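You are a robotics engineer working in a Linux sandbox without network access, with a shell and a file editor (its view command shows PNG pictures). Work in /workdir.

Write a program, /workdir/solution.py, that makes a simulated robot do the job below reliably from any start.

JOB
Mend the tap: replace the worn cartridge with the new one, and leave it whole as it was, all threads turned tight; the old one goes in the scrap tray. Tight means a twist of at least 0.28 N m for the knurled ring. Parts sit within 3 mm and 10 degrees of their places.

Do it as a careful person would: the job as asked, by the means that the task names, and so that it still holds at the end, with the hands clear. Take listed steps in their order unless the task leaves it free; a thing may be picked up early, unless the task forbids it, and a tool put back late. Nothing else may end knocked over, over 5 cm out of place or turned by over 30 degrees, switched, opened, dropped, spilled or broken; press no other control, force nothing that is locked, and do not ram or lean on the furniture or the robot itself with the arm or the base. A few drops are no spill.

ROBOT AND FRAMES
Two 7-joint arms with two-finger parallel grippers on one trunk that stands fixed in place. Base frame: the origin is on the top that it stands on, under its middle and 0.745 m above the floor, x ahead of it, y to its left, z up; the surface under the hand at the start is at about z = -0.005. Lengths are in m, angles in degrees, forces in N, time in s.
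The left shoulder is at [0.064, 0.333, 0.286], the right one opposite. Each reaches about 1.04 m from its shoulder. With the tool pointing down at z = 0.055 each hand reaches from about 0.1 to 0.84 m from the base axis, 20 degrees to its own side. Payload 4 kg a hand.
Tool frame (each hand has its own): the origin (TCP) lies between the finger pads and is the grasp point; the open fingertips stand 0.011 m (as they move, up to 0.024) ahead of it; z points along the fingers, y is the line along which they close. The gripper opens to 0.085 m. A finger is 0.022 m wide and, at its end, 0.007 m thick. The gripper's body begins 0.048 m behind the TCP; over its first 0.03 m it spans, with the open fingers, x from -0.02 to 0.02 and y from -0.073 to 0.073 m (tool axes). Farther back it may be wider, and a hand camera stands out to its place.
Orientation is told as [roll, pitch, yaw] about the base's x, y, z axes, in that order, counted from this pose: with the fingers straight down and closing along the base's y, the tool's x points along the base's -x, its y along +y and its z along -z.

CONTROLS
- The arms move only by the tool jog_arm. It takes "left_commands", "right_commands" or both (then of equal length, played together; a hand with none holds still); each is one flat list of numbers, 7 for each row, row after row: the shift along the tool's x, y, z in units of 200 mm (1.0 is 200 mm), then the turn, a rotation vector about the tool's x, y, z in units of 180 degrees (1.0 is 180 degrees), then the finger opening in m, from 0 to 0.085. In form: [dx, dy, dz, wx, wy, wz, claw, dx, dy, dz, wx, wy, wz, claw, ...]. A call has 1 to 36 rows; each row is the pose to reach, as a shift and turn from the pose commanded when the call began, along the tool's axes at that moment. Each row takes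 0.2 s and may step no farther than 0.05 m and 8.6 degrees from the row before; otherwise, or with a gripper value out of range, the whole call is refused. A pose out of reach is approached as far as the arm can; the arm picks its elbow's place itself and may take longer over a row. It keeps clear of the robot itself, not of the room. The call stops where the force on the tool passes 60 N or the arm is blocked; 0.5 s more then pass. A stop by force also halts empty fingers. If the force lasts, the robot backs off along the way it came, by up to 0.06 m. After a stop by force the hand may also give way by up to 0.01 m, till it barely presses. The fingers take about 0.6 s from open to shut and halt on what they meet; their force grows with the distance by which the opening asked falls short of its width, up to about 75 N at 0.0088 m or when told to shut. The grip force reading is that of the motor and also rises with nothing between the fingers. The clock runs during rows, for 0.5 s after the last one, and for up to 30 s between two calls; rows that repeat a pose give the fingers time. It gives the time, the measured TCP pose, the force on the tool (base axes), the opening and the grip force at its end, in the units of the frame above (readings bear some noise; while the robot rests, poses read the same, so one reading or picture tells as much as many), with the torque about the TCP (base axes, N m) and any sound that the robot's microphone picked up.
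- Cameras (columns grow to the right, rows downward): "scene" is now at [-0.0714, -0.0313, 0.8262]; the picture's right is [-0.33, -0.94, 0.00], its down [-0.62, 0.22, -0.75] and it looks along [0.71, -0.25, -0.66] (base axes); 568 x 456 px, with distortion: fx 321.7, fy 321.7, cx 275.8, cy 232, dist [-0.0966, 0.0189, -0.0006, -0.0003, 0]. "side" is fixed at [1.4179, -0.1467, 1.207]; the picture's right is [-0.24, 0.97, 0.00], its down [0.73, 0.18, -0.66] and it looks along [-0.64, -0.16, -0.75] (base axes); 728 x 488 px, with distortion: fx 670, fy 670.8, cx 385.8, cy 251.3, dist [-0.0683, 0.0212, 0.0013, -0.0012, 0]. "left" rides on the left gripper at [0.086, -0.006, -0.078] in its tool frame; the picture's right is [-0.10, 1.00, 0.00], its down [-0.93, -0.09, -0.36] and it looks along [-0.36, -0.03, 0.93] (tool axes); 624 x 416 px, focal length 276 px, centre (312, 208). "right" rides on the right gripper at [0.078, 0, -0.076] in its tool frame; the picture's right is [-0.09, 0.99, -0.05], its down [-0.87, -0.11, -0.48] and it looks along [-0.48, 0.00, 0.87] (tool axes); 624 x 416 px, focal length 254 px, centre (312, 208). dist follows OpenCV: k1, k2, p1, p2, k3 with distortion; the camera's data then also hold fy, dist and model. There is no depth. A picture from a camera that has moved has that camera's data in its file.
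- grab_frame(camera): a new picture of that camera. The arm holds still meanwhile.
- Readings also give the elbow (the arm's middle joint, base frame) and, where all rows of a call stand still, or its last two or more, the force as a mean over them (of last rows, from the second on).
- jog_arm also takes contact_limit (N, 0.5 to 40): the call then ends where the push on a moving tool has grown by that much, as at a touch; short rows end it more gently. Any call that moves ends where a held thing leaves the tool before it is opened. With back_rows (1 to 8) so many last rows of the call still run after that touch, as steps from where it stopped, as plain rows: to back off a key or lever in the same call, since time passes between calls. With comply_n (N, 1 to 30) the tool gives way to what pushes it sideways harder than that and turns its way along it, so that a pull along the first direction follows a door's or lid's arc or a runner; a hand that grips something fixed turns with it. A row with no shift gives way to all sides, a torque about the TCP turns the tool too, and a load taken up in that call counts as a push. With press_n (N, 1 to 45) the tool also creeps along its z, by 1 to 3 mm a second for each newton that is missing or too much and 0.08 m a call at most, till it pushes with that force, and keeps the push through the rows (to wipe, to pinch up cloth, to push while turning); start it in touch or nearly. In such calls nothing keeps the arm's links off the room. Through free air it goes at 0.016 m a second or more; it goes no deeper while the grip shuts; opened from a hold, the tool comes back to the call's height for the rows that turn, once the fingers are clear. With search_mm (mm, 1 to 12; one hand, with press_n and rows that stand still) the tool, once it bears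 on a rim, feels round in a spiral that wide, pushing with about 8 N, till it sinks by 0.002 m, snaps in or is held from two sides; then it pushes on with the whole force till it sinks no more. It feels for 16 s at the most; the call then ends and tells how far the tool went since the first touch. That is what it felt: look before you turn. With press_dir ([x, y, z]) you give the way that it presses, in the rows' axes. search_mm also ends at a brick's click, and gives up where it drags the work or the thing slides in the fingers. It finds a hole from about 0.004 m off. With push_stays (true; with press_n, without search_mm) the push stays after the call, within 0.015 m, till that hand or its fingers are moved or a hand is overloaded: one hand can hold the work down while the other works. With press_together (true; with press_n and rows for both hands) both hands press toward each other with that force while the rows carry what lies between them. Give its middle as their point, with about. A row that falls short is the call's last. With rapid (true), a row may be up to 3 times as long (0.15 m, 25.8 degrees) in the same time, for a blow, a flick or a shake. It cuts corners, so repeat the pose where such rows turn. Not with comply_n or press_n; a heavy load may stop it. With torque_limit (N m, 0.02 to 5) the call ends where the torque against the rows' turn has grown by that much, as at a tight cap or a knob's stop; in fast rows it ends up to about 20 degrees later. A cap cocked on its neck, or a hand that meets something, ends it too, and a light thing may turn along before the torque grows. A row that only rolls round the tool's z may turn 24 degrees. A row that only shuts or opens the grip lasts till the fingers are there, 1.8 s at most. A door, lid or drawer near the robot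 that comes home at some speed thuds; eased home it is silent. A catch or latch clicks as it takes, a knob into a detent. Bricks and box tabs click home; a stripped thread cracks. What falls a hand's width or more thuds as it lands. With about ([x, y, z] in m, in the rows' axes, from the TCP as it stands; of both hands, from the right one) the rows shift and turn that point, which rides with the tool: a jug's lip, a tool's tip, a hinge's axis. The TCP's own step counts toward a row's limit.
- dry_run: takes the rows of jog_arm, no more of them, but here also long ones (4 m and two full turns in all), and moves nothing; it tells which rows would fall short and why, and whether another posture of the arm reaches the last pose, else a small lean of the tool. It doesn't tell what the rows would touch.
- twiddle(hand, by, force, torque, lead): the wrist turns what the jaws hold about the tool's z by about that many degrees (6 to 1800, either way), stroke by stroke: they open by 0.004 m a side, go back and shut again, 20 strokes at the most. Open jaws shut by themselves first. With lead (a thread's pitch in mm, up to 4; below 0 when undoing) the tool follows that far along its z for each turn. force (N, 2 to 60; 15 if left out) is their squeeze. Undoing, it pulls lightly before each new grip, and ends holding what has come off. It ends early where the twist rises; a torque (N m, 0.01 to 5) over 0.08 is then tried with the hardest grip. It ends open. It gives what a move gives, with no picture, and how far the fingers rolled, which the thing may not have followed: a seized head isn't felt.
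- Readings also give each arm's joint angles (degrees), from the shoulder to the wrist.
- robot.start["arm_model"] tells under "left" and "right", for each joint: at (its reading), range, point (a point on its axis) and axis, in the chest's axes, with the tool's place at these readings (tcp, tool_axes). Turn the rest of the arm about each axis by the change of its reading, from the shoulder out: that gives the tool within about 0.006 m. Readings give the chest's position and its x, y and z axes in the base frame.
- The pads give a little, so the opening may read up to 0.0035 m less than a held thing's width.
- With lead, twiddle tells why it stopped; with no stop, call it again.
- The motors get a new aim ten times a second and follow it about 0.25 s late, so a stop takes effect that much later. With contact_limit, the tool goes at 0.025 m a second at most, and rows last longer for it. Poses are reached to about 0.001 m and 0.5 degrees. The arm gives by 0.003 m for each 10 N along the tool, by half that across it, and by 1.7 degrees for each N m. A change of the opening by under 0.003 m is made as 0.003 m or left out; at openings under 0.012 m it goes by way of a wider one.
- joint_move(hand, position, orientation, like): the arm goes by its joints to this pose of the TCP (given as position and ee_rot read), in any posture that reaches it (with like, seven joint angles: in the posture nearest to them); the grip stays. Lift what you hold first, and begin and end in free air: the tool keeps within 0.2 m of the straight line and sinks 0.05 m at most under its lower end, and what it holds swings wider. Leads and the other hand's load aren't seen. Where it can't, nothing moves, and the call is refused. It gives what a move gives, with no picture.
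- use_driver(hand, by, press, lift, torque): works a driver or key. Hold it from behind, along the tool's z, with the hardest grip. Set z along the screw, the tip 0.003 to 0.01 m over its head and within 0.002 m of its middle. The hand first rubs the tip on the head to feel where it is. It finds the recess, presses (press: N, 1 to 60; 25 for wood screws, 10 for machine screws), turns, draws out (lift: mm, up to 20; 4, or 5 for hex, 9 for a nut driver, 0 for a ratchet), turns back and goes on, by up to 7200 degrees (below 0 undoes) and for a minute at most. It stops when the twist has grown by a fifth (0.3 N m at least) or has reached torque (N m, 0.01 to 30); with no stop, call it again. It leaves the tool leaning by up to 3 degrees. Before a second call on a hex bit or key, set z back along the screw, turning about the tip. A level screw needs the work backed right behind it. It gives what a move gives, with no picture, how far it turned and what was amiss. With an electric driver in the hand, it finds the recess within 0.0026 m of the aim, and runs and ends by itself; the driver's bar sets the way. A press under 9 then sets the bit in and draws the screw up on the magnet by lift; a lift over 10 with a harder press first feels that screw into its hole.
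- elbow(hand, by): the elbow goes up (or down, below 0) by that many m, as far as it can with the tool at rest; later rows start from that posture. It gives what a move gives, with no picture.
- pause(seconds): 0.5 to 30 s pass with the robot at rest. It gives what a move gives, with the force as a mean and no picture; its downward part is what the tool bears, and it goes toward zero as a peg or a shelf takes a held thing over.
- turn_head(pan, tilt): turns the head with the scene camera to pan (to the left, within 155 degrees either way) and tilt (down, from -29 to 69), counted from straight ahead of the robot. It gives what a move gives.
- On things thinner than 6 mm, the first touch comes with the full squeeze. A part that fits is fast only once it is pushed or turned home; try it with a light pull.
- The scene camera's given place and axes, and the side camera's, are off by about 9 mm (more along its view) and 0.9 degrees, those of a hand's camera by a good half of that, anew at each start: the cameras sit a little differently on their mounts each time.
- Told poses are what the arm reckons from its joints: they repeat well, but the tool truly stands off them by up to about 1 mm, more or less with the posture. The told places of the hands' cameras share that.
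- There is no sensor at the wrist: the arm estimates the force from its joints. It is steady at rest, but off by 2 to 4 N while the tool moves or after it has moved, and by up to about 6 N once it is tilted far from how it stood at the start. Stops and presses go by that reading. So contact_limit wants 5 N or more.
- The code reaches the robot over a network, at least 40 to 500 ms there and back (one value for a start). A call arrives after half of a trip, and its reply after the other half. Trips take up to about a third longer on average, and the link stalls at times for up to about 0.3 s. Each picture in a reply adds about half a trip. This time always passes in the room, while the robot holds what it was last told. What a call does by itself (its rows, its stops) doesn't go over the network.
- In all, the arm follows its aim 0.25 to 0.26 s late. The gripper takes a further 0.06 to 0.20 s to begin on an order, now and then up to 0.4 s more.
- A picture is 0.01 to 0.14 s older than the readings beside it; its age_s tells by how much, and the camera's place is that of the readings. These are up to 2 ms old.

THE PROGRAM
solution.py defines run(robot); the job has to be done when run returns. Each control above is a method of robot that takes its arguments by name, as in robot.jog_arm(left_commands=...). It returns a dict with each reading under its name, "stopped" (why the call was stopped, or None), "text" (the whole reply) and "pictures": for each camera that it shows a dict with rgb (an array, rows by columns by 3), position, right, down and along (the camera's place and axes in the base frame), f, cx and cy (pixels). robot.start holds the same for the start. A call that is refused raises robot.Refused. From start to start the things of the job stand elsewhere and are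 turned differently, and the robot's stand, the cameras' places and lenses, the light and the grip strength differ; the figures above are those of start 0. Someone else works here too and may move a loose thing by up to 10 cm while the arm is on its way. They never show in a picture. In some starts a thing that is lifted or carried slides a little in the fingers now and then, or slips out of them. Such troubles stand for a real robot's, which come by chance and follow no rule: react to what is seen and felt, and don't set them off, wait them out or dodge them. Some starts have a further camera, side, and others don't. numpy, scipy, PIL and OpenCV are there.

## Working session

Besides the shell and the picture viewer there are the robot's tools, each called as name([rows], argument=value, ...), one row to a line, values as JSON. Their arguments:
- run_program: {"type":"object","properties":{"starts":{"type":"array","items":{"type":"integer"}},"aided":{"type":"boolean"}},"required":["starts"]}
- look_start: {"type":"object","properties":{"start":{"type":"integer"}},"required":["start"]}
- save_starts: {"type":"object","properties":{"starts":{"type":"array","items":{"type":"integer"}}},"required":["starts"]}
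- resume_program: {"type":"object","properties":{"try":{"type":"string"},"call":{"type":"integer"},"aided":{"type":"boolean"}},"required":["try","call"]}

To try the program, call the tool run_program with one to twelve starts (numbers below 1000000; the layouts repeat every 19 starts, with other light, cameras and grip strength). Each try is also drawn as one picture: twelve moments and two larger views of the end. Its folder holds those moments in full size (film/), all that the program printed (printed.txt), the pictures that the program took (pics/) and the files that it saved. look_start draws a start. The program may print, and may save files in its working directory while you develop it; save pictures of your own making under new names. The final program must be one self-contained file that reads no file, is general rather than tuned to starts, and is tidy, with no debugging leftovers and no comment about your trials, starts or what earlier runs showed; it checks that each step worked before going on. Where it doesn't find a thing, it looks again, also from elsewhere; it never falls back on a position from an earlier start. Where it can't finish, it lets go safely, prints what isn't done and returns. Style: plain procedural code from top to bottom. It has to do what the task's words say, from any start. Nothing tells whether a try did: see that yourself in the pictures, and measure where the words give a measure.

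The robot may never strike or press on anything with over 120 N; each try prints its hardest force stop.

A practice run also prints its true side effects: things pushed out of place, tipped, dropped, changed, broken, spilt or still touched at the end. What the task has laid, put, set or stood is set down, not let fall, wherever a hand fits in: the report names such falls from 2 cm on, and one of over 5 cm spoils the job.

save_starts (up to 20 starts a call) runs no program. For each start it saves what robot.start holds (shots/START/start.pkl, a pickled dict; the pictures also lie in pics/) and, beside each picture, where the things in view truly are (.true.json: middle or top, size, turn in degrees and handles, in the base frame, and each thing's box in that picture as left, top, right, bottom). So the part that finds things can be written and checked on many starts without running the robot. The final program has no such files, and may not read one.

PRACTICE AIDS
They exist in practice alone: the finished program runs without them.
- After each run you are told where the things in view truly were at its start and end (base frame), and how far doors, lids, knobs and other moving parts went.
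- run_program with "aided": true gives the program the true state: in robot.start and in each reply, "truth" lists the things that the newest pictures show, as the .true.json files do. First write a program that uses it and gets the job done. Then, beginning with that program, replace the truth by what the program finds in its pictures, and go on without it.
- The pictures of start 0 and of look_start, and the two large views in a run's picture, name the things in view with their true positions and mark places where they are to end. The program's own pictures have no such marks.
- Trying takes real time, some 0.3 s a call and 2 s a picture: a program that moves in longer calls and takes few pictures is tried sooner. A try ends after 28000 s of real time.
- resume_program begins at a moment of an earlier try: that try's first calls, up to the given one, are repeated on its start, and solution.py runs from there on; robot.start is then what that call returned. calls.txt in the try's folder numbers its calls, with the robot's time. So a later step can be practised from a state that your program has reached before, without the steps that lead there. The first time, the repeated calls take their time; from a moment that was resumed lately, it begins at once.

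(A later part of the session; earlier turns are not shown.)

```bash
cd /workdir && cat src/motion.py
```

```text
"""Mend a mixer tap: take off its lever, dome and ring, swap the cartridge, and put it together again.

Lengths are in m, except for the models of the things, which are in mm and are scaled to what the camera sees.
A thing's own frame has u along the spout (or its handle or rib), v to the left of that, and z up from its foot.
"""
from functools import cache
from itertools import combinations, product
from types import SimpleNamespace

import cv2
import numpy as np
from scipy import ndimage
from scipy.optimize import least_squares
from scipy.spatial import ConvexHull, cKDTree
from scipy.spatial.transform import Rotation

FINGERS_DOWN = np.diag([-1.0, 1.0, -1.0])
DOWN = np.array([0, 0, -1.0])
UPRIGHT = np.zeros(3)
UPPER_ARM, FOREARM, WRIST_TO_TCP = 0.421, 0.314, 0.31
WRIST_REACH = 0.705
SHUT, WIDE = 0.0, 0.085
PLAY = 0.014                # how much wider than a part the fingers stand to pass it
CLEAR_OF_ROOM = 0.45        # height at which a hand passes over everything on the bench
CLEAR_OF_TAP = 0.225        # height above the mat at which a hand and its load pass over the tap

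SLAB_BACK, SLAB_FRONT, SLAB_SIDE, SLAB_TOP = -49.5, 109.5, 99.4, 28.3
MAT = (0.32, 0.65)
DOTS = np.array([[8.0, -4.8, 161.8], [8.0, 4.8, 161.8]])
PITCH = 0.0015
STROKE = 176
TIGHT = 0.5                 # N m; well over the twist asked for, since the reading is coarse

# size: outer diameter; width: between the pads; grip: of the fingertips above the foot; seat: of the foot on the tap;
# travel: how far it is lifted to come free; period: the turn after which the fingers fit it again;
# section: radius and height of the corners of its round body; waists: height and width where it can be held anyhow.
CARTRIDGE = dict(size=35, height=72, seat=78.5, travel=45, waists=[(15, 35), (44, 24)],
                 section=[(0, 0), (17.3, 0), (17.3, 30), (12, 30), (12, 52), (5.5, 52), (5.5, 72), (0, 72)])
PARTS = {
    "lever": SimpleNamespace(size=41, height=23.5, width=41, grip=3, seat=138, travel=21, period=180,
                             waists=[(11, 41)], section=[(0, 0), (20.5, 0), (20.5, 21), (0, 23.5)]),
    "dome": SimpleNamespace(size=48, height=20, width=48, grip=3.5, seat=115, travel=21, period=15, waists=[(8, 48)],
                            section=[(21.7, 0), (24, 0), (24, 14), (18.2, 20.3), (13, 20.3), (13, 18), (21.7, 14)]),
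    "ring": SimpleNamespace(size=41, height=17.5, width=40, grip=8.5, seat=110, travel=29, period=15, waists=[(11, 40)],
                            section=[(12.5, 0), (17.3, 0), (17.3, 5.5), (20.2, 5.5), (20.2, 17.6), (12.5, 17.6)]),
    "worn cartridge": SimpleNamespace(width=24, grip=40, period=15, **CARTRIDGE),
    "new cartridge": SimpleNamespace(width=9, grip=57, period=90, **CARTRIDGE),
}


class Trouble(Exception):
    """A step did not work."""


# ---------------------------------------------------------------- geometry

def heading(degrees):
    return np.array([np.cos(np.radians(degrees)), np.sin(np.radians(degrees))])


def bearing(vector):
    return np.degrees(np.arctan2(vector[1], vector[0]))


def wrap(angle, period=360.0):
    return (angle + period / 2) % period - period / 2


def at(xy, z):
    return np.array([xy[0], xy[1], z])


def apart(first, second):
    """The level distance between places."""
    return np.linalg.norm(np.asarray(first)[..., :2] - np.asarray(second)[..., :2], axis=-1)


def turn(vector):
    return Rotation.from_rotvec(vector, degrees=True).as_matrix()


def twist_between(first, second):
    return Rotation.from_matrix(first.T @ second).as_rotvec(degrees=True)


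def between(first, second, share):
    return first[0] + (second[0] - first[0]) * share, first[1] @ turn(twist_between(first[1], second[1]) * share)


def tool_axes(yaw, lean=UPRIGHT):
    """The fingers down, turned by yaw and then leant by a level rotation vector."""
    return turn(lean) @ turn([0, 0, yaw]) @ FINGERS_DOWN


def yaw_and_lean(frame):
    normal = np.cross(DOWN, frame[:, 2])
    lean = normal / max(np.linalg.norm(normal), 1e-9) * slant(frame)
    return bearing(-(turn(-lean) @ frame)[:, 0]), lean


def slant(frame):
    """By how many degrees the fingers point away from straight down."""
    return np.degrees(np.arctan2(np.hypot(*frame[:2, 2]), -frame[2, 2]))


def lean_toward(way, degrees):
    """The lean that makes the fingers point a little along a level way."""
    return at(heading(way - 90), 0) * degrees


def box(u, v, z):
    return np.array([(a, b, c) for a in u for b in v for c in z], float)


def circle(radius, z, count=12):
    return np.array([at(radius * heading(a), z) for a in np.arange(count) * 360 / count])


def grid(middle, half, cell, z):
    """Points of a level square."""
    steps = np.arange(-round(half / cell), round(half / cell) + 1) * cell
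    x, y = np.meshgrid(middle[0] + steps, middle[1] + steps)
    return np.dstack([x, y, np.full_like(x, z)])


def placed(points, xy, z, yaw, scale):
    """Points of a model in the base frame."""
    return at(xy, z) + np.asarray(points, float) * scale / 1000 @ turn([0, 0, yaw]).T


def on_tap(tap, points):
    return placed(points, tap.place, tap.floor, tap.yaw, tap.scale)


def over_slab(tap, points):
    u, v, _ = np.moveaxis((points - at(tap.place, 0)) @ turn([0, 0, tap.yaw]) * 1000 / tap.scale, -1, 0)
    return (u > SLAB_BACK) & (u < SLAB_FRONT) & (abs(v) < SLAB_SIDE)


def level(tap, height):
    return tap.floor + height * tap.scale / 1000


def middle_of(name):
    return np.array([0, 0, PARTS[name].height / 2])


def handle_points(u, v, z):
    """Points of the lever's handle, with z counted from its sloping middle."""
    points = box(u, v, z)
    return points + np.outer(17 + 0.11 * points[:, 0], [0, 0, 1])


def corners(name):
    """Points round the edges of a part."""
    rims = [circle(radius, z) for radius, z in PARTS[name].section if radius]
    return np.vstack(rims + [handle_points(range(25, 90, 10), (-10, 10), (-2, 2))] * (name == "lever"))


def tip_length(opening):
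    """How far the fingertips stand ahead of the TCP; they swing on links as they shut."""
    return np.sqrt(0.05715 ** 2 - (opening / 2 - 0.0049) ** 2) - 0.0325


def hand_hulls(opening):
    """The fingers and the gripper's body as convex groups of points in the tool's frame."""
    gap, tip = opening / 2, tip_length(opening)
    pad = np.vstack([box((-0.011, 0.011), (gap, gap + 0.008), [tip]),
                     box((-0.014, 0.014), (gap, gap + 0.02), [tip - 0.04])])
    links = np.vstack([box((-0.02, 0.02), (gap, gap + 0.028), [tip - 0.04]),
                       box((-0.02, 0.02), (0, 0.07), [-0.075])])
    body = np.vstack([circle(0.038, -0.055), circle(0.045, -0.14)])
    return [hull * [1, side, 1] for hull in (pad, links) for side in (-1, 1)] + [body]


def whole_hand(opening):
    """The same with the camera, the housings on the gripper and the wrist."""
    return hand_hulls(opening) + [box((0.05, 0.11), (-0.027, 0.027), (-0.065, -0.12)),
                                  box((-0.06, -0.03), (-0.022, 0.022), (-0.082, -0.135)),
                                  box((0.04, 0.08), (-0.048, 0.048), (-0.15, -0.185)),
                                  np.vstack([circle(0.046, -0.14), circle(0.046, -0.3)])]


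@cache
def hand_points(opening):
    points = [np.linspace(a, b, 7) for hull in whole_hand(opening) for a, b in combinations(hull, 2)]
    return np.unique(np.round(np.vstack(points), 3), axis=0)


@cache
def hand_faces(opening):
    return [np.unique(ConvexHull(hull).equations.round(5), axis=0) for hull in whole_hand(opening)]


def clearance(points, opening, place, frame):
    """How near these points come to a hand at this pose; below 0 some are inside it."""
    local = frame.T @ (points - place).T
    return min((faces[:, :3] @ local + faces[:, 3:]).max(0).min() for faces in hand_faces(opening))


# ---------------------------------------------------------------- moving an arm

def make_arm(robot, hand):
    arm = SimpleNamespace(robot=robot, hand=hand, model=robot.start["arm_model"][hand], reply=robot.start,
                          side=1 if hand == "left" else -1, opening=WIDE, held=None)
    arm.aim = pose(arm)
    return arm


def ask(arm, control, **arguments):
    """Use a control of the robot and keep its readings."""
    try:
        arm.reply = getattr(arm.robot, control)(**arguments)
    except arm.robot.Refused as refusal:
        raise Trouble(f"the robot refused a move ({refusal})") from None
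    return arm.reply


def position(arm):
    return np.array(arm.reply[arm.hand + "_position"])


def pose(arm):
    angles = arm.reply[arm.hand + "_ee_rot"]
    return position(arm), Rotation.from_euler("xyz", angles, degrees=True).as_matrix() @ FINGERS_DOWN


def push(arm, way=DOWN):
    """How hard the tool presses this way; below 0 it pulls."""
    return -way @ arm.reply[arm.hand + "_contact_force"]


def width(arm):
    return arm.reply[arm.hand + "_gripper_width"]


def shoulder(arm):
    return np.array(arm.reply["chest position"]) + at(arm.model["point"][0], arm.model["point"][1][2])


def outward(arm, place):
    return bearing(np.asarray(place)[:2] - shoulder(arm)[:2])


def wrist_angle(arm, place, yaw):
    """How far from the middle of its travel the wrist stands with the tool at this place and yaw."""
    return wrap(yaw - outward(arm, place) - 180)


def wrist_yaw(arm, place, angle=0.0):
    return outward(arm, place) + 180 + angle


def in_reach(arm, place, frame):
    wrist = place - WRIST_TO_TCP * frame[:, 2] - shoulder(arm)
    return np.hypot(*wrist[:2]) > 0.255 + 0.28 * wrist[2] and np.linalg.norm(wrist) < WRIST_REACH


def wrist_bend(arm, place, frame):
    """The angle between the forearm and the tool at a pose within reach, with the elbow up."""
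    wrist = place - WRIST_TO_TCP * frame[:, 2] - shoulder(arm)
    span = np.linalg.norm(wrist)
    climb = np.arcsin(wrist[2] / span) - np.arccos((span ** 2 + FOREARM ** 2 - UPPER_ARM ** 2) / (2 * span * FOREARM))
    return np.degrees(np.arccos(at(np.cos(climb) * heading(bearing(wrist)), np.sin(climb)) @ frame[:, 2]))


def lean_to_reach(arm, place, yaw=0.0, point=(0, 0, 0), lean=UPRIGHT):
    """A lean, as near as may be to the given one, with which a point of the tool comfortably reaches a place."""
    for angle in sorted(np.arange(-40, 60, 0.5), key=abs):
        tried = lean + lean_toward(outward(arm, place), angle)
        frame = tool_axes(yaw, tried)
        if in_reach(arm, place - frame @ point, frame):
            return tried
    raise Trouble("a place is out of reach")


def miss(arm, wanted):
    """How far the tool stands off a pose, in mm and in degrees."""
    place, frame = pose(arm)
    return np.linalg.norm(place - wanted[0]) * 1000, np.linalg.norm(twist_between(frame, wanted[1]))


def check_hold(arm):
    if arm.held and width(arm) < arm.held.width - 0.004:
        name, arm.held = arm.held.name, None
        raise Trouble(f"the {name} slipped out of the fingers")


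def jog(arm, poses, **options):
    """Play rows through these poses and tell why they were stopped. arm.aim follows the pose last commanded."""
    place, frame = arm.aim
    numbers = []
    for p, r in poses:
        numbers += [*(frame.T @ (p - place) / 0.2), *(twist_between(frame, r) / 180), arm.opening]
    options[arm.hand + "_commands"] = [float(n) for n in numbers]
    reply = ask(arm, "jog_arm", **options)
    if "out of reach" in reply["text"] or "now the measured one" in reply["text"]:
        arm.aim = pose(arm)
    elif reply["stopped"]:
        line = [between(a, b, s) for a, b in zip([arm.aim] + poses, poses) for s in np.linspace(0, 1, 20)]
        arm.aim = min(line, key=lambda passed: np.hypot(*miss(arm, passed)))
    else:
        arm.aim = poses[-1]
    check_hold(arm)
    return reply["stopped"]


def stand(arm, rows=1, **options):
    return jog(arm, [arm.aim] * rows, **options)


def grip(arm, opening):
    arm.opening, arm.held = min(opening, WIDE), None
    stand(arm)
    return width(arm)


def slide(arm, vector, step, **options):
    count = int(np.clip(np.ceil(np.linalg.norm(vector) / step - 1e-6), 1, 36))
    return jog(arm, [(arm.aim[0] + vector * (i + 1) / count, arm.aim[1]) for i in range(count)], **options)


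def shift(arm, rise, step, **options):
    """Go straight up or down."""
    return slide(arm, -rise * DOWN, step, **options)


def let_go(arm, distance=0.04):
    """Open the fingers and draw them back off the part."""
    grip(arm, width(arm) + PLAY)
    slide(arm, -distance * arm.aim[1][:, 2], 0.015)


def roll(arm, degrees, step=12, lead=0.0, **options):
    """Turn about the tool's own axis, clockwise from above, sinking by lead for each full turn."""
    place, frame = arm.aim
    angles = np.linspace(0, degrees, int(np.ceil(abs(degrees) / step)) + 1)[1:]
    return jog(arm, [(place - [0, 0, lead * a / 360], frame @ turn([0, 0, a])) for a in angles], **options)


def raise_elbow(arm):
    """Bring the elbow back up when it has wandered to one side."""
    wrist = arm.aim[0] - WRIST_TO_TCP * arm.aim[1][:, 2]
    aside = (arm.reply[arm.hand + "_elbow"] - shoulder(arm))[:2] @ heading(outward(arm, wrist) + 90)
    if abs(aside) > 0.22 - 0.2 * apart(wrist, shoulder(arm)):
        ask(arm, "elbow", hand=arm.hand, by=0.3)
        arm.aim = pose(arm)


def move(arm, place, yaw=None, lean=None, step=0.03, rest=0):
    """Go straight through free air, turning the way that keeps the wrist off its stops."""
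    start = arm.aim[0]
    start_yaw, start_lean = yaw_and_lean(arm.aim[1])
    lean = lean_to_reach(arm, place) if lean is None else lean
    by_joint = wrist_yaw(arm, start, -arm.side * arm.reply[arm.hand + "_joint angles"][6])
    start_yaw = by_joint + wrap(start_yaw - by_joint)
    kept = np.clip(start_yaw - wrist_yaw(arm, place), -160, 160)
    yaw = wrist_yaw(arm, place, kept if yaw is None else wrist_angle(arm, place, yaw))
    angle = abs(yaw - start_yaw) + np.linalg.norm(lean - start_lean)
    count = int(max(1, np.ceil(np.linalg.norm(place - start) / step), np.ceil(angle / 7.5)))
    poses = [(start + (place - start) * s,
              tool_axes(start_yaw + (yaw - start_yaw) * s, start_lean + (lean - start_lean) * s))
             for s in np.minimum(np.arange(1, count + rest + 1) / count, 1)]
    for first in range(0, len(poses), 18):
        leg = poses[first:first + 18]
        if jog(arm, leg):
            raise Trouble("the arm was " + arm.reply["stopped"])
        off, askew = miss(arm, leg[-1])
        arm.aim = between(arm.aim, pose(arm), 1.0 if off > 2 or askew > 1.2 else 0.1)
        if off > 15 or askew > 5:
            raise Trouble("the arm fell short of a pose")


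def move_exactly(arm, place, yaw, lean=UPRIGHT):
    for _ in range(3):
        move(arm, place, yaw, lean, step=0.02, rest=3)
        off, askew = miss(arm, (place, tool_axes(yaw, lean)))
        if off < 0.5 and askew < 0.4:
            return
        arm.aim = between(arm.aim, pose(arm), 0.7)


def move_by_joints(arm, place, frame, way):
    """Go to a pose high above the bench, with the elbow up and pointing about this way."""
    ask(arm, "joint_move", hand=arm.hand, position=place.tolist(), like=[float(-arm.side * way), 20, 0, 55, 0, 105, 0],
        orientation=Rotation.from_matrix(frame @ FINGERS_DOWN).as_euler("xyz", degrees=True).tolist())
    arm.aim = pose(arm)
    check_hold(arm)
    if arm.reply["stopped"]:
        raise Trouble("the arm was " + arm.reply["stopped"])


def swing(arm, way):
    """Swing the hand, high above the bench, till it stands this way from the shoulder."""
    shift(arm, max(CLEAR_OF_ROOM - position(arm)[2], 0), 0.03)
    begin = outward(arm, position(arm))
    for angle in np.linspace(begin, way, int(abs(way - begin) / 45) + 2)[1:]:
        place = at(shoulder(arm)[:2] + 0.45 * heading(angle), CLEAR_OF_ROOM)
        move_by_joints(arm, place, tool_axes(angle + 180), angle)


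def creep(arm, way, goal):
    """Go gently this way, at most till level with a goal, and tell whether something was met."""
    for _ in range(5):
        free, left = push(arm, way), way @ (goal - arm.aim[0])
        if left < 0.001 or not slide(arm, left * way, 0.0025, contact_limit=6):
            return push(arm, way) - free > 3 and way @ (goal - position(arm)) > 0.001
        met = position(arm)
        slide(arm, 0.0025 * way, 0.0025)
        if way @ (position(arm) - met) < 0.0012:
            return True
    return True


def touch_down(arm, lowest):
    return creep(arm, DOWN, at(arm.aim[0], lowest))


def press(arm, newtons):
    """Lean on what the tool touches, through the arm's own give."""
    for _ in range(10):
        missing = newtons - push(arm)
        if missing < 2.5 or shift(arm, -min(missing / 2600, 0.009), 0.002):
            break


def ease(arm):
    """Take the push or pull off, leaving the tool where it is."""
    shift(arm, position(arm)[2] - arm.aim[0][2], 0.005)


def pull(arm, height, newtons):
    """Rise slowly to a height, pulling no harder than this, and tell whether that was enough."""
    for _ in range(3):
        if not shift(arm, height - arm.aim[0][2], 0.00125, contact_limit=newtons):
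            return True
        ease(arm)
    return False
```

```bash
cd /workdir && cat src/job.py
```

```text
# ---------------------------------------------------------------- looking about

def rise(job):
    """Go straight up till the hand and its load are clear of the tap."""
    z = job.tap.floor + CLEAR_OF_TAP
    if job.arm.aim[0][2] < z - 0.01:
        move(job.arm, at(job.arm.aim[0], z), step=0.02)


def travel(job, place, yaw=None, lean=None):
    """Rise, then cross to a place above the things."""
    rise(job)
    if apart(place, job.arm.aim[0]) > 0.1:
        raise_elbow(job.arm)
    move(job.arm, place, yaw, lean, rest=1)
    raise_elbow(job.arm)


def hover(job, place, yaw=None, lean=None):
    travel(job, at(place, job.tap.floor + CLEAR_OF_TAP), yaw, lean)


def look(job):
    """A picture from the working hand, with the hand itself masked out."""
    arm = job.arm
    view = make_view(arm.robot.grab_frame(camera=arm.hand)["pictures"][arm.hand], job.fix)
    place, frame = pose(arm)
    view.clear = clear_of(view, [place + hull @ frame.T for hull in hand_hulls(width(arm))], 10)
    return view


def look_down_on(job, place, height=0.3, angle=0):
    """A picture with the hand's camera straight above a place and the wrist near this angle, as reach allows."""
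    arm = job.arm
    reach = np.clip(apart(place, shoulder(arm)), 0.28, 0.9)
    eye = at(shoulder(arm)[:2] + reach * heading(outward(arm, place)), job.tap.floor + height)
    slant = np.degrees(np.arccos(job.gaze[2]))
    for tried in sorted(range(-130, 131, 10), key=lambda other: abs(other - angle)):
        yaw = wrist_yaw(arm, eye, tried)
        lean = lean_to_reach(arm, eye, yaw, job.eye, lean_toward(yaw + 180, max(0, slant - 20)))
        if (tool_axes(yaw, lean) @ job.gaze)[2] < -np.cos(np.radians(26)):
            break
    tcp = eye - tool_axes(yaw, lean) @ job.eye
    travel(job, at(tcp, max(tcp[2], job.tap.floor + CLEAR_OF_TAP)), yaw, lean)
    return look(job)


def spot(job, view, name, near, reach):
    """Where a picture shows the tray or a part standing on the mat, or None."""
    tap = job.tap
    view = SimpleNamespace(**vars(view))
    view.clear = clear_of(view, tap_hulls(tap)[:2], 2)
    read_cues(view, job.mat)
    if name == "tray":
        return find_tray(view, near, reach, tap.floor)
    if name in ("lever", "dome"):
        hub, yaw, score = find_lever(view, near, reach, tap.floor, tap.scale)
        if name == "lever":
            return SimpleNamespace(place=hub, yaw=yaw) if score > 0.22 else None
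        if score > 0.22:
            view.cues["edge"] *= clear_of(view, [placed(circle(22, 22), hub, tap.floor, 0, tap.scale)], 1)[..., None]
    place, score = find_round(view, name, near, reach, tap.floor, tap.scale)
    yaw = find_rib(view, place, tap.floor, tap.scale) if name == "new cartridge" else 0
    return SimpleNamespace(place=place, yaw=yaw) if score > 0.42 else None


def locate(job, name):
    """Find a thing from straight above: first where it was last known to be, then all over the mat."""
    places = list(on_tap(job.tap, box((0, 150), (-210, 210, 0), [0]))[:, :2])
    if name in job.loose:
        places = [job.loose[name].place] * 2 + sorted(places, key=lambda place: apart(place, job.loose[name].place))
    for tried, place in enumerate(places):
        for angle in ((0, 40, -40), (-50, 20, 60))[tried % 2]:
            view = look_down_on(job, place, angle=angle)
            thing = spot(job, view, name, place, 0.15)
            if thing is None:
                break
            if apart(thing.place, place) < 0.02 and thing.yaw is not None:
                job.loose[name] = thing
                return thing
            place = thing.place
    raise Trouble(f"the {name} is not to be found")


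def work_yaw(job, way=0):
    """The yaw over the tap that has the camera look from this side of the spout, as far as the wrist allows."""
    angle = wrist_angle(job.arm, job.tap.place, job.tap.yaw + 180) + way
    return wrist_yaw(job.arm, job.tap.place, np.clip(angle, -135, 135))


def search_tap(job):
    """Look for the slab from high above where it is thought to be, and around there."""
    for u, v in ((70, 0), (70, 120), (70, -120), (190, 0)):
        view = look_down_on(job, on_tap(job.tap, [u, v, 0]), 0.42)
        score, place, yaw = search_slab(view, job.tap.place, 0.16, job.tap.floor, job.tap.yaw + np.arange(-60, 61, 3))
        if score > 0.35:
            job.tap.place, job.tap.yaw = place, yaw
            return view
    raise Trouble("the tap is not to be found")


def follow_tap(job):
    """Hover over the column and see where the tap stands now; it is loose and shifts as it is worked on."""
    for _ in range(4):
        hover(job, job.tap.place, work_yaw(job), UPRIGHT)
        seen = track_slab(look(job), job.tap)
        if seen is None:
            job.tap = track_slab(search_tap(job), job.tap, (16, 5)) or job.tap
            continue
        job.tap.place, job.tap.yaw = seen.place + job.felt_offset, seen.yaw
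        if apart(job.tap.place, position(job.arm)) < 0.005:
            return
    raise Trouble("the tap is not seen well enough")


def glance(robot, arms):
    """The tap as the head's camera shows it, with that picture."""
    picture = robot.start["pictures"]["scene"]
    for pan in (0, -40, 40, None):
        view = make_view(picture)
        score, place, yaw = search_slab(view, [0.5, 0], 0.65, 0.0, np.arange(-90, 90, 10))
        if score > 0.4:
            way = bearing(place)
            return SimpleNamespace(place=place, yaw=way + wrap(yaw - way, 180), floor=0.0, scale=1.0), view
        if pan is None:
            raise Trouble("the tap is not to be found")
        for arm in arms:
            swing(arm, 90 * arm.side)
        robot.turn_head(pan=pan, tilt=45)
        picture = robot.grab_frame(camera="scene")["pictures"]["scene"]


def choose_hand(job, robot):
    """Give the work to the arm that reaches it best, and put the other one aside."""
    arms = [make_arm(robot, hand) for hand in ("left", "right")]
    mounts = {arm.hand: pose(arm) for arm in arms}
    job.tap, view = glance(robot, arms)
    job.mat = around_slab(job.tap)
    for name in ("tray", "new cartridge"):
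        if thing := spot(job, view, name, job.tap.place, 0.36):
            job.loose[name] = thing

    def strain(arm):
        reach = apart(shoulder(arm), job.tap.place)
        others = [apart(shoulder(arm), thing.place) for thing in job.loose.values()]
        return reach + 10 * max(abs(reach - 0.45) - 0.15, 0) + sum(max(abs(d - 0.48) - 0.2, 0) for d in others)

    job.arm, job.helper = sorted(arms, key=strain)
    camera, (place, frame) = robot.start["pictures"][job.arm.hand], mounts[job.arm.hand]
    job.eye, job.gaze = (camera["position"] - place) @ frame, camera["along"] @ frame
    swing(job.helper, 90 * job.helper.side)
    swing(job.arm, outward(job.arm, job.tap.place))


def sound(job, place, z, margin, opening=SHUT):
    """Touch a top that is within margin of the height z with the fingertips, and tell its height."""
    arm, tip = job.arm, tip_length(opening)
    grip(arm, opening)
    move(arm, at(place, z + tip + margin), lean=UPRIGHT, rest=1)
    if not touch_down(arm, z + tip - margin):
        raise Trouble("the fingertips met nothing where a top should be")
    ease(arm)
    return position(arm)[2] - tip


def survey(job):
    """Measure the tap, and the hand's camera by it; map the mat and find what stands on it."""
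    arm = job.arm
    views = [search_tap(job)]
    views += [look_down_on(job, on_tap(job.tap, [110, v, 0]), 0.36) for v in (150, -150)]
    for angle, height in ((-110, 0.27), (110, CLEAR_OF_TAP), (0, CLEAR_OF_TAP)):
        yaw = wrist_yaw(arm, job.tap.place, angle)
        travel(job, on_tap(job.tap, [37, 0, 0]) + at(0.025 * heading(yaw), height), yaw)
        views.append(look(job))
    job.tap, job.fix, agreement = calibrate(views, job.tap, job.fix)
    if agreement < 40 or abs(job.tap.scale - 1) > 0.2:
        raise Trouble("the pictures of the tap don't agree")
    hub = PARTS["lever"].seat + PARTS["lever"].height
    hover(job, job.tap.place, work_yaw(job), UPRIGHT)
    touches = [(hub, sound(job, job.tap.place, level(job.tap, hub), 0.025))]
    job.tap, job.fix, _ = calibrate(views, job.tap, job.fix, touches)
    job.mat, job.room = find_mat([read_cues(view, around_slab(job.tap)) for view in views], job.tap)
    for name in ("tray", "new cartridge"):
        seen = (spot(job, view, name, view.place, 0.22) for view in views[1:3])
        job.loose[name] = next(filter(None, seen), None) or locate(job, name)
    bare = free_place(job, "ring")
    hover(job, bare)
    touches.append((0, sound(job, bare, job.tap.floor, 0.012)))
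    job.tap, job.fix, _ = calibrate(views, job.tap, job.fix, touches)


# ---------------------------------------------------------------- making room

def outline(job, name, thing):
    """Points round the top of a loose thing."""
    if name == "tray":
        u, v = (np.linspace(-side / 2, side / 2, 9) * 1000 for side in thing.sides)
        return placed(box(u, v, [21]), thing.place, job.tap.floor, thing.yaw, 1.0)
    points = circle(PARTS[name].size / 2, PARTS[name].height)
    if name == "lever":
        points = np.vstack([points, box(range(25, 90, 10), (-10, 10), [26])])
    return placed(points, thing.place, job.tap.floor, thing.yaw or 0, job.tap.scale)


def obstacles(job, but=None):
    """Points all over the tap and the loose things but one."""
    slab = box(np.linspace(SLAB_BACK, SLAB_FRONT, 21), np.linspace(-SLAB_SIDE, SLAB_SIDE, 26), [SLAB_TOP])
    tap = np.vstack([slab, circle(24, 135), circle(6, 152), box(range(30, 150, 10), (-13, 13), [112])])
    tops = np.vstack([on_tap(job.tap, tap)] + [outline(job, *item) for item in job.loose.items() if item[0] != but])
    points = np.vstack([tops - [0, 0, depth] for depth in np.arange(0, 0.16, 0.008)])
    return points[points[:, 2] > job.tap.floor]


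def clearance(tree, points, place, frame):
    return tree.query(place + points @ frame.T)[0].min()


def free_place(job, name):
    """A bare place on the mat, in easy reach and with room for the hand, where a part can wait."""
    places = job.mat[job.room > 0.025][::3] if len(job.mat) else []
    if not len(places):
        raise Trouble("there is no room on the mat")
    shape = outline(job, name, SimpleNamespace(place=np.zeros(2), yaw=job.tap.yaw))[:, :2]
    rims = places[:, None, :2] + shape
    others = obstacles(job, name)
    off_mat, nearest = cKDTree(job.mat[:, :2]).query(rims)
    edge = (job.room[nearest] - off_mat).min(1)
    gap = cKDTree(others[:, :2]).query(rims)[0].min(1)
    tall = cKDTree(others[others[:, 2] > job.tap.floor + 0.06, :2]).query(places[:, :2])[0]
    reach = apart(places, shoulder(job.arm))
    wants = [3 * (0.015 - edge), 0.3 * (0.04 - edge), 3 * (0.03 - gap), 0.055 - gap, 2 * (0.13 - tall),
             10 * (abs(reach - 0.48) - 0.19), abs(reach - 0.48) - 0.12]
    return places[(np.maximum(wants, 0).sum(0) + 0.1 * apart(places, job.tap.place)).argmin(), :2]


def grip_yaws(job, name, thing, z):
    """The yaws at which to squeeze a part on the mat; two, square to each other, centre it. The last one holds it."""
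    arm, part = job.arm, PARTS[name]
    tree, points = cKDTree(obstacles(job, name)), hand_points(open_for(job, part))
    angles = np.arange(-155, 156, 5)
    room = [min(clearance(tree, points, at(thing.place, z), tool_axes(wrist_yaw(arm, thing.place, a))), 0.02)
            for a in angles]
    choices = []
    for offset in np.arange(0, 360, part.period):
        last = wrist_angle(arm, thing.place, thing.yaw + offset)
        at_tap = wrist_angle(arm, job.tap.place, job.tap.yaw + offset) if part.period >= 90 else 0
        for first in (last,) if name == "lever" else (last, last - 90, last + 90):
            wrist = max(abs(first), abs(last), abs(at_tap))
            least = np.interp(np.linspace(first, last, 10), angles, room).min()
            if wrist < 155:
                merit = least - 0.00005 * wrist + (0.02 if first != last and least > 0.005 else 0)
                choices.append((merit, [last] if first == last else [first, last]))
    if not choices:
        raise Trouble(f"the wrist can't turn to the {name}")
    return [wrist_yaw(arm, thing.place, angle) for angle in max(choices)[1]]


# ---------------------------------------------------------------- handling parts

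def open_for(job, part):
    return max(part.width * job.tap.scale / 1000 + 0.014, 0.028)


def grip_place(job, part, place, foot, lean=UPRIGHT):
    """Where the TCP is when it holds a part whose foot is at this height over the mat."""
    along = tool_axes(0, lean)[:, 2]
    tips = at(place, level(job.tap, foot + max(part.grip, 2 + 12 * np.hypot(*along[:2]))))
    return tips - along * tip_length(part.width * job.tap.scale / 1000)


def come_over(job, part, tcp, yaw, lean=UPRIGHT):
    """Stand with the fingertips just above a part that is to be held at tcp."""
    move(job.arm, tcp + [0, 0, (part.height - part.grip + 14) / 1000], yaw, lean, step=0.025, rest=1)


def squeeze(job, part, tcp, yaw, lean=UPRIGHT):
    """Sink round a part with care and shut the fingers; tells whether the part is between them."""
    arm = job.arm
    if touch_down(arm, tcp[2]):
        raise Trouble("the fingers came down on something")
    move_exactly(arm, tcp, yaw, lean)
    return abs(grip(arm, SHUT) - part.width * job.tap.scale / 1000) < 0.004


def hold(job, name):
    job.arm.held, job.in_hand = width(job.arm), name


def set_down(job, part, tcp, yaw, lean=UPRIGHT):
    """Lower the held part till it stands."""
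    hover(job, tcp, yaw)
    move(job.arm, tcp + [0, 0, 0.018], yaw, lean, step=0.025, rest=1)
    if not touch_down(job.arm, tcp[2] - 0.012):
        raise Trouble("a part found nothing to stand on")
    ease(job.arm)


def let_go(job):
    """Open the fingers and draw them up off the part."""
    grip(job.arm, width(job.arm) + 0.014)
    shift(job.arm, 0.04, 0.015)


def park(job, name, lean=UPRIGHT, part=None):
    """Stand the held part on the mat; the lever lies as it did on the tap."""
    part, place = part or PARTS[name], free_place(job, name)
    tcp = grip_place(job, part, place, 0, lean)
    thing = SimpleNamespace(place=place, yaw=job.tap.yaw)
    if lean.any():
        yaw = yaw_and_lean(job.arm)[0]
    else:
        yaw = job.tap.yaw + job.held_turn if name == "lever" else grip_yaws(job, name, thing, tcp[2])[-1]
    set_down(job, part, tcp, yaw, lean)
    job.loose[name] = thing
    let_go(job)


def still_there(job, name, thing):
    """A last look at a part from just above it."""
    seen = spot(job, look(job), name, thing.place, 0.012)
    if seen is None or apart(seen.place, thing.place) > 0.006:
        raise Trouble(f"the {name} is no longer where it was seen")
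    return seen.place


def bring_nearer(job, name, thing, lean):
    """Move a part that only a leaning hand reaches to a better place. A cartridge is taken by its neck for that."""
    arm, part = job.arm, PARTS[name.replace("new", "worn")]
    yaw = wrist_yaw(arm, thing.place)
    yaw += wrap(thing.yaw - yaw, part.period)
    tcp = grip_place(job, part, thing.place, 0, lean)
    hover(job, tcp, yaw)
    come_over(job, part, tcp + [0, 0, 0.01], yaw, lean)
    still_there(job, name, thing)
    grip(arm, open_for(job, part))
    if not squeeze(job, part, tcp, yaw, lean):
        raise Trouble(f"the fingers missed the {name}")
    hold(job, name)
    shift(arm, 0.03, 0.01)
    park(job, name, lean, part)


def fetch(job, name):
    """Pick a part off the mat, upright and centred between the fingers."""
    arm, part = job.arm, PARTS[name]
    rise(job)
    arm.opening = WIDE
    thing = locate(job, name)
    lean = lean_to_reach(arm, at(thing.place, level(job.tap, part.height + 45)))
    if np.linalg.norm(lean) > 2:
        bring_nearer(job, name, thing, lean)
        rise(job)
        arm.opening = WIDE
        thing = locate(job, name)
    tcp = grip_place(job, part, thing.place, 0)
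    yaws = grip_yaws(job, name, thing, tcp[2])
    hover(job, tcp, yaws[0])
    arm.opening = min(part.size / 1000 + 0.03, WIDE)
    come_over(job, part, tcp, yaws[0])
    tcp[:2] = (thing.place + still_there(job, name, thing)) / 2
    for yaw in yaws:
        grip(arm, open_for(job, part))
        if not squeeze(job, part, tcp, yaw):
            raise Trouble(f"the fingers missed the {name}")
    hold(job, name)
    job.held_turn = yaws[-1] - thing.yaw
    shift(arm, 0.02, 0.005)


# ---------------------------------------------------------------- taking the tap apart

def helper_side(job):
    """1 if the other arm is on the tap's left, -1 if on its right."""
    return np.sign(heading(job.tap.yaw + 90) @ (shoulder(job.helper) - shoulder(job.arm))[:2])


def hold_tap_down(job):
    """Press the other hand's fingertips on the slab beside the column, leaning away from the working hand."""
    helper, tap, side = job.helper, job.tap, helper_side(job)
    tips, tip = on_tap(tap, [0, 52 * side, SLAB_TOP]), [0, 0, tip_length(SHUT)]
    place, frame = pose(job.arm)
    things, worker = cKDTree(obstacles(job)), cKDTree(place + hand_points(width(job.arm)) @ frame.T)
    points = hand_points(SHUT)
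    points = points[points[:, 2] < -0.03]
    choices = []
    for slant in (20, 26, 32):
        for yaw in wrist_yaw(helper, tips, np.arange(-135, 136, 15)):
            lean = lean_to_reach(helper, tips, yaw, tip, lean_toward(tap.yaw - 90 * side, slant))
            axes = tool_axes(yaw, lean)
            tcp = tips - axes @ tip
            room = min(2 * clearance(things, points, tcp, axes), clearance(worker, points, tcp, axes), 0.05)
            choices.append((room - 0.0002 * slant, tcp, yaw, lean))
    _, tcp, yaw, lean = max(choices, key=lambda choice: choice[0])
    aside = at(heading(tap.yaw + 90 * side), 0)
    helper.opening = SHUT
    swing(helper, outward(helper, tips) + 45 * helper.side)
    job.way_back = [helper.aim[0]]
    for place in (at(tcp + 0.09 * aside, 0.38), tcp + 0.09 * aside + [0, 0, 0.08]):
        move(helper, place, yaw, lean_to_reach(helper, place, yaw, lean=lean))
        ask(helper, "elbow", hand=helper.hand, by=0.3)
        helper.aim = pose(helper)
        job.way_back.append(place)
    move(helper, tcp + [0, 0, 0.012], yaw, lean, step=0.015, rest=1)
    job.way_back.append(helper.aim[0])
    free = push(helper)
    if not touch_down(helper, tcp[2] - 0.01):
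        raise Trouble("the other hand did not meet the slab")
    press(helper, free + 38)


def release_tap(job):
    """Take the other hand back the way it came."""
    helper = job.helper
    if job.way_back:
        ease(helper)
        while job.way_back:
            place, (yaw, lean) = job.way_back.pop(), yaw_and_lean(helper)
            move(helper, place, yaw, lean_to_reach(helper, place, yaw, lean=lean if job.way_back else UPRIGHT))
        swing(helper, 90 * helper.side)


def draw_out(job, name):
    """Draw the held part off the tap. If it sits so tight that the loose tap would come along, hold that down."""
    clear = job.arm.aim[0][2] + PARTS[name].travel * job.tap.scale / 1000
    if not pull(job.arm, clear, 11):
        hold_tap_down(job)
        came = pull(job.arm, clear, 40)
        release_tap(job)
        if not came:
            raise Trouble(f"the {name} is stuck")


def feel_column(job, tcp):
    """Squeeze the ring from two sides, which tells the column's place better than the camera can."""
    arm, part, yaw = job.arm, PARTS["ring"], wrist_yaw(job.arm, tcp, 45)
    felt = tcp.copy()
    come_over(job, part, tcp, yaw)
    for yaw in (yaw, yaw - 90):
        if not squeeze(job, part, felt, yaw):
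            raise Trouble("the fingers missed the ring")
        stand(arm, 2)
        closing = pose(arm)[1][:, 1]
        felt += closing * (closing @ (position(arm) - felt))
        grip(arm, open_for(job, part))
    follow_tap(job)
    if apart(felt, job.tap.place) < 0.005:
        job.felt_offset, job.tap.place = job.felt_offset + felt[:2] - job.tap.place, felt[:2]


def turn_back(job, tcp, angle):
    """Open the fingers round the ring and bring the wrist back to this angle for the next stroke."""
    arm = job.arm
    ease(arm)
    grip(arm, open_for(job, PARTS["ring"]))
    back = -arm.side * arm.reply[arm.hand + "_joint angles"][6] - angle
    back += wrap(yaw_and_lean(arm)[0] - wrist_yaw(arm, tcp, angle) - back)
    if abs(back) > 12:
        roll(arm, np.clip(back, -STROKE, STROKE))
    move(arm, tcp, wrist_yaw(arm, tcp, angle), UPRIGHT, rest=1)


def unscrew(job, tcp):
    """Undo the ring, which the fingers are shut on, till it lifts. Pressing keeps the tap still as it breaks loose."""
    arm = job.arm
    press(arm, 22)
    roll(arm, -40, 5, PITCH)
    ease(arm)
    for stroke in range(16):
        roll(arm, -STROKE + (40 if stroke == 0 else 0), lead=PITCH)
        tcp = tcp + [0, 0, PITCH * STROKE / 360 if stroke < 8 else 0]
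        if stroke >= 2:
            before, free = position(arm)[2], push(arm)
            shift(arm, 0.0045, 0.0025)
            if position(arm)[2] > before + 0.003 and push(arm) > min(free, 0) - 6:
                hold(job, "ring")
                if pull(arm, before + PARTS["ring"].travel / 1000, 11):
                    return
        turn_back(job, tcp, -STROKE / 2)
        grip(arm, SHUT)
    raise Trouble("the ring does not come off")


def take_off(job, name):
    """Take a part off the tap; tells whether it was still on it."""
    arm, part = job.arm, PARTS[name]
    follow_tap(job)
    arm.opening = open_for(job, part)
    if name == "ring":
        feel_column(job, grip_place(job, part, job.tap.place, part.seat))
    tcp = grip_place(job, part, job.tap.place, part.seat)
    yaw = work_yaw(job, -90 * helper_side(job))
    if name == "lever":
        yaw = wrist_yaw(arm, tcp, wrap(wrist_angle(arm, tcp, job.tap.yaw), 180))
    if name == "ring":
        yaw = wrist_yaw(arm, tcp, -STROKE / 2)
    move(arm, arm.aim[0], yaw, UPRIGHT)
    come_over(job, part, tcp, yaw)
    if not squeeze(job, part, tcp, yaw):
        let_go(job)
        return False
    job.held_turn = yaw - job.tap.yaw
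    if name == "ring":
        unscrew(job, tcp)
    else:
        hold(job, name)
        draw_out(job, name)
    return True


def put_aside(job, name):
    if name not in job.loose and take_off(job, name):
        park(job, name)
    else:
        locate(job, name)


def scrap(job, name):
    """Take the worn cartridge out and stand it in the tray."""
    arm, part = job.arm, PARTS[name]
    if name in job.loose or not take_off(job, name):
        fetch(job, name)
    for _ in range(3):
        tray = locate(job, "tray")
        foot = [0, 0, grip_place(job, part, tray.place, 0)[2] - job.tap.floor]
        bottom, yaw = at(tray.place, level(job.tap, 4)), wrist_yaw(arm, tray.place)
        lean = lean_to_reach(arm, bottom + [0, 0, 0.02], yaw, foot)
        axes = tool_axes(yaw, lean)
        set_down(job, part, bottom - axes @ foot + [0, 0, 0.018 * np.hypot(*axes[:2, 2])], yaw, lean)
        view = read_cues(look(job), job.mat)
        pixels = project(view, placed(circle(33, 8, 36), tray.place, job.tap.floor, 0, job.tap.scale))
        if sample(view.cues["red"], pixels).sum() > 0.6 * sample(view.clear, pixels).sum():
            job.loose[name] = SimpleNamespace(place=tray.place, yaw=0)
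            return let_go(job)
    raise Trouble("the tray is not under the worn cartridge")


# ---------------------------------------------------------------- putting it together

def fit_on(job, name, yaw, slack, newtons):
    """Lower the held part onto the tap and press it in, till it is within slack of its seat."""
    arm, part = job.arm, PARTS[name]
    home = grip_place(job, part, job.tap.place, part.seat)
    move(arm, at(home, arm.aim[0][2]), yaw, UPRIGHT)
    move_exactly(arm, home + [0, 0, (part.travel + 4) / 1000], yaw)
    for twist in (5, -10, None):
        touch_down(arm, home[2] - 0.008)
        if position(arm)[2] > home[2] + slack:
            ease(arm)
            stand(arm, 5, press_n=12, search_mm=4)
            arm.aim = pose(arm)
            touch_down(arm, home[2] - 0.012)
        press(arm, newtons)
        if position(arm)[2] < home[2] + slack:
            return
        ease(arm)
        if twist is None:
            raise Trouble(f"the {name} does not go in")
        shift(arm, 0.004, 0.002)
        roll(arm, twist)


def check_seat(job, name):
    """Feel the top of a part on the tap; if it stands proud, press it home."""
    part = PARTS[name]
    top = level(job.tap, part.seat + part.height)
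    opening = 0.029 * job.tap.scale if name in ("ring", "dome") else SHUT
    follow_tap(job)
    proud = sound(job, job.tap.place, top, 0.018, opening) - top
    if proud > 0.0012 and name != "ring":
        press(job.arm, 45)
        ease(job.arm)
        proud = position(job.arm)[2] - tip_length(opening) - top
    shift(job.arm, 0.03, 0.015)
    if abs(proud) > 0.0022:
        raise Trouble(f"the {name} sits {proud * 1000:.0f} mm off its height")


def tighten(job):
    """Turn the ring on in small steps from a fresh grip, and tell whether it came to hold against a firm twist."""
    arm = job.arm
    free = arm.reply[arm.hand + "_torque"][2]
    grip(arm, SHUT)
    press(arm, 22)
    for _ in range(10):
        roll(arm, 5, 2.5, PITCH)
        twists, lags = [], []
        for _ in range(2):
            stand(arm)
            twists.append(arm.reply[arm.hand + "_torque"][2] - free)
            lags.append(twist_between(pose(arm)[1], arm.aim[1])[2])
        if np.mean(twists) > TIGHT and np.mean(lags) > 1.7 * TIGHT:
            return True
    return False


def screw_down(job):
    """Screw the ring, which lies on its thread between the fingers, down till it is tight."""
    arm, part = job.arm, PARTS["ring"]
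    tcp = grip_place(job, part, position(arm), part.seat)
    for _ in range(16):
        stopped = roll(arm, STROKE, lead=PITCH, torque_limit=0.3)
        turn_back(job, tcp, STROKE / 2)
        if stopped:
            if tighten(job):
                return
            turn_back(job, tcp, STROKE / 2)
        grip(arm, SHUT)
        press(arm, 10)
    raise Trouble("the ring does not come tight")


def put_on(job, name):
    """Fetch a part from the mat, or afresh from the tap if it sat wrong there, and fit it."""
    arm = job.arm
    if name not in job.loose:
        put_aside(job, name)
    fetch(job, name)
    follow_tap(job)
    if name == "ring":
        fit_on(job, name, wrist_yaw(arm, job.tap.place, STROKE / 2), 0.013, 10)
        del job.loose[name]
        screw_down(job)
    else:
        yaw = work_yaw(job) if name == "dome" else job.tap.yaw + job.held_turn
        fit_on(job, name, yaw, 0.008, 42)
        del job.loose[name]
    ease(arm)
    let_go(job)
    check_seat(job, name)


def finish(job):
    """See that the lever points along the spout, and take the hand away."""
    tap = job.tap
    job.arm.opening = WIDE
    for angle in (0, 50, -50):
        view = read_cues(look_down_on(job, on_tap(tap, [60, 0, 0]), 0.33, angle), job.mat)
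        hub, yaw, score = find_lever(view, tap.place, 0.02, level(tap, PARTS["lever"].seat), tap.scale)
        if score > 0.22 and apart(hub, tap.place) < 0.004 and abs(wrap(yaw - tap.yaw)) < 8:
            return
    raise Trouble("the lever is not seen in its place")


# ---------------------------------------------------------------- the job

def get_clear(job):
    """After trouble: stand what the hand holds on the mat, let go of what is fast, and take both hands away."""
    arm = job.arm
    release_tap(job)
    ease(arm)
    if arm.held and pull(arm, min(arm.aim[0][2] + 0.045, job.tap.floor + CLEAR_OF_TAP), 11):
        park(job, job.in_hand)
    elif arm.opening < WIDE:
        grip(arm, width(arm) + 0.012)
    rise(job)


STEPS = [
    ("measure the tap", survey),
    ("take the lever off", put_aside, "lever"),
    ("take the dome off", put_aside, "dome"),
    ("unscrew the ring", put_aside, "ring"),
    ("put the worn cartridge in the tray", scrap, "worn cartridge"),
    ("put the new cartridge in", put_on, "new cartridge"),
    ("screw the ring tight", put_on, "ring"),
    ("put the dome on", put_on, "dome"),
    ("put the lever on", put_on, "lever"),
    ("check the whole tap", finish),
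]


def try_step(job, title, step, *arguments):
    """Do a step, beginning it again after trouble, and tell whether it worked."""
    for _ in range(4):
        try:
            if job.arm.held:
                get_clear(job)
            step(job, *arguments)
            return True
        except Trouble as trouble:
            print(f"Trying to {title}: {trouble}.")
        try:
            get_clear(job)
        except Trouble as trouble:
            print(f"Trying to get clear: {trouble}.")
    return False


def run(robot):
    job = SimpleNamespace(fix=np.zeros(6), felt_offset=np.zeros(2), loose={}, way_back=[])
    try:
        choose_hand(job, robot)
    except Trouble as trouble:
        print(f"Nothing is done: {trouble}.")
        return
    for done, step in enumerate(STEPS):
        if not try_step(job, *step):
            print("Not done: " + "; ".join(title for title, *_ in STEPS[done:]) + ".")
            return
    print("The tap is mended, and the worn cartridge is in the tray.")
```

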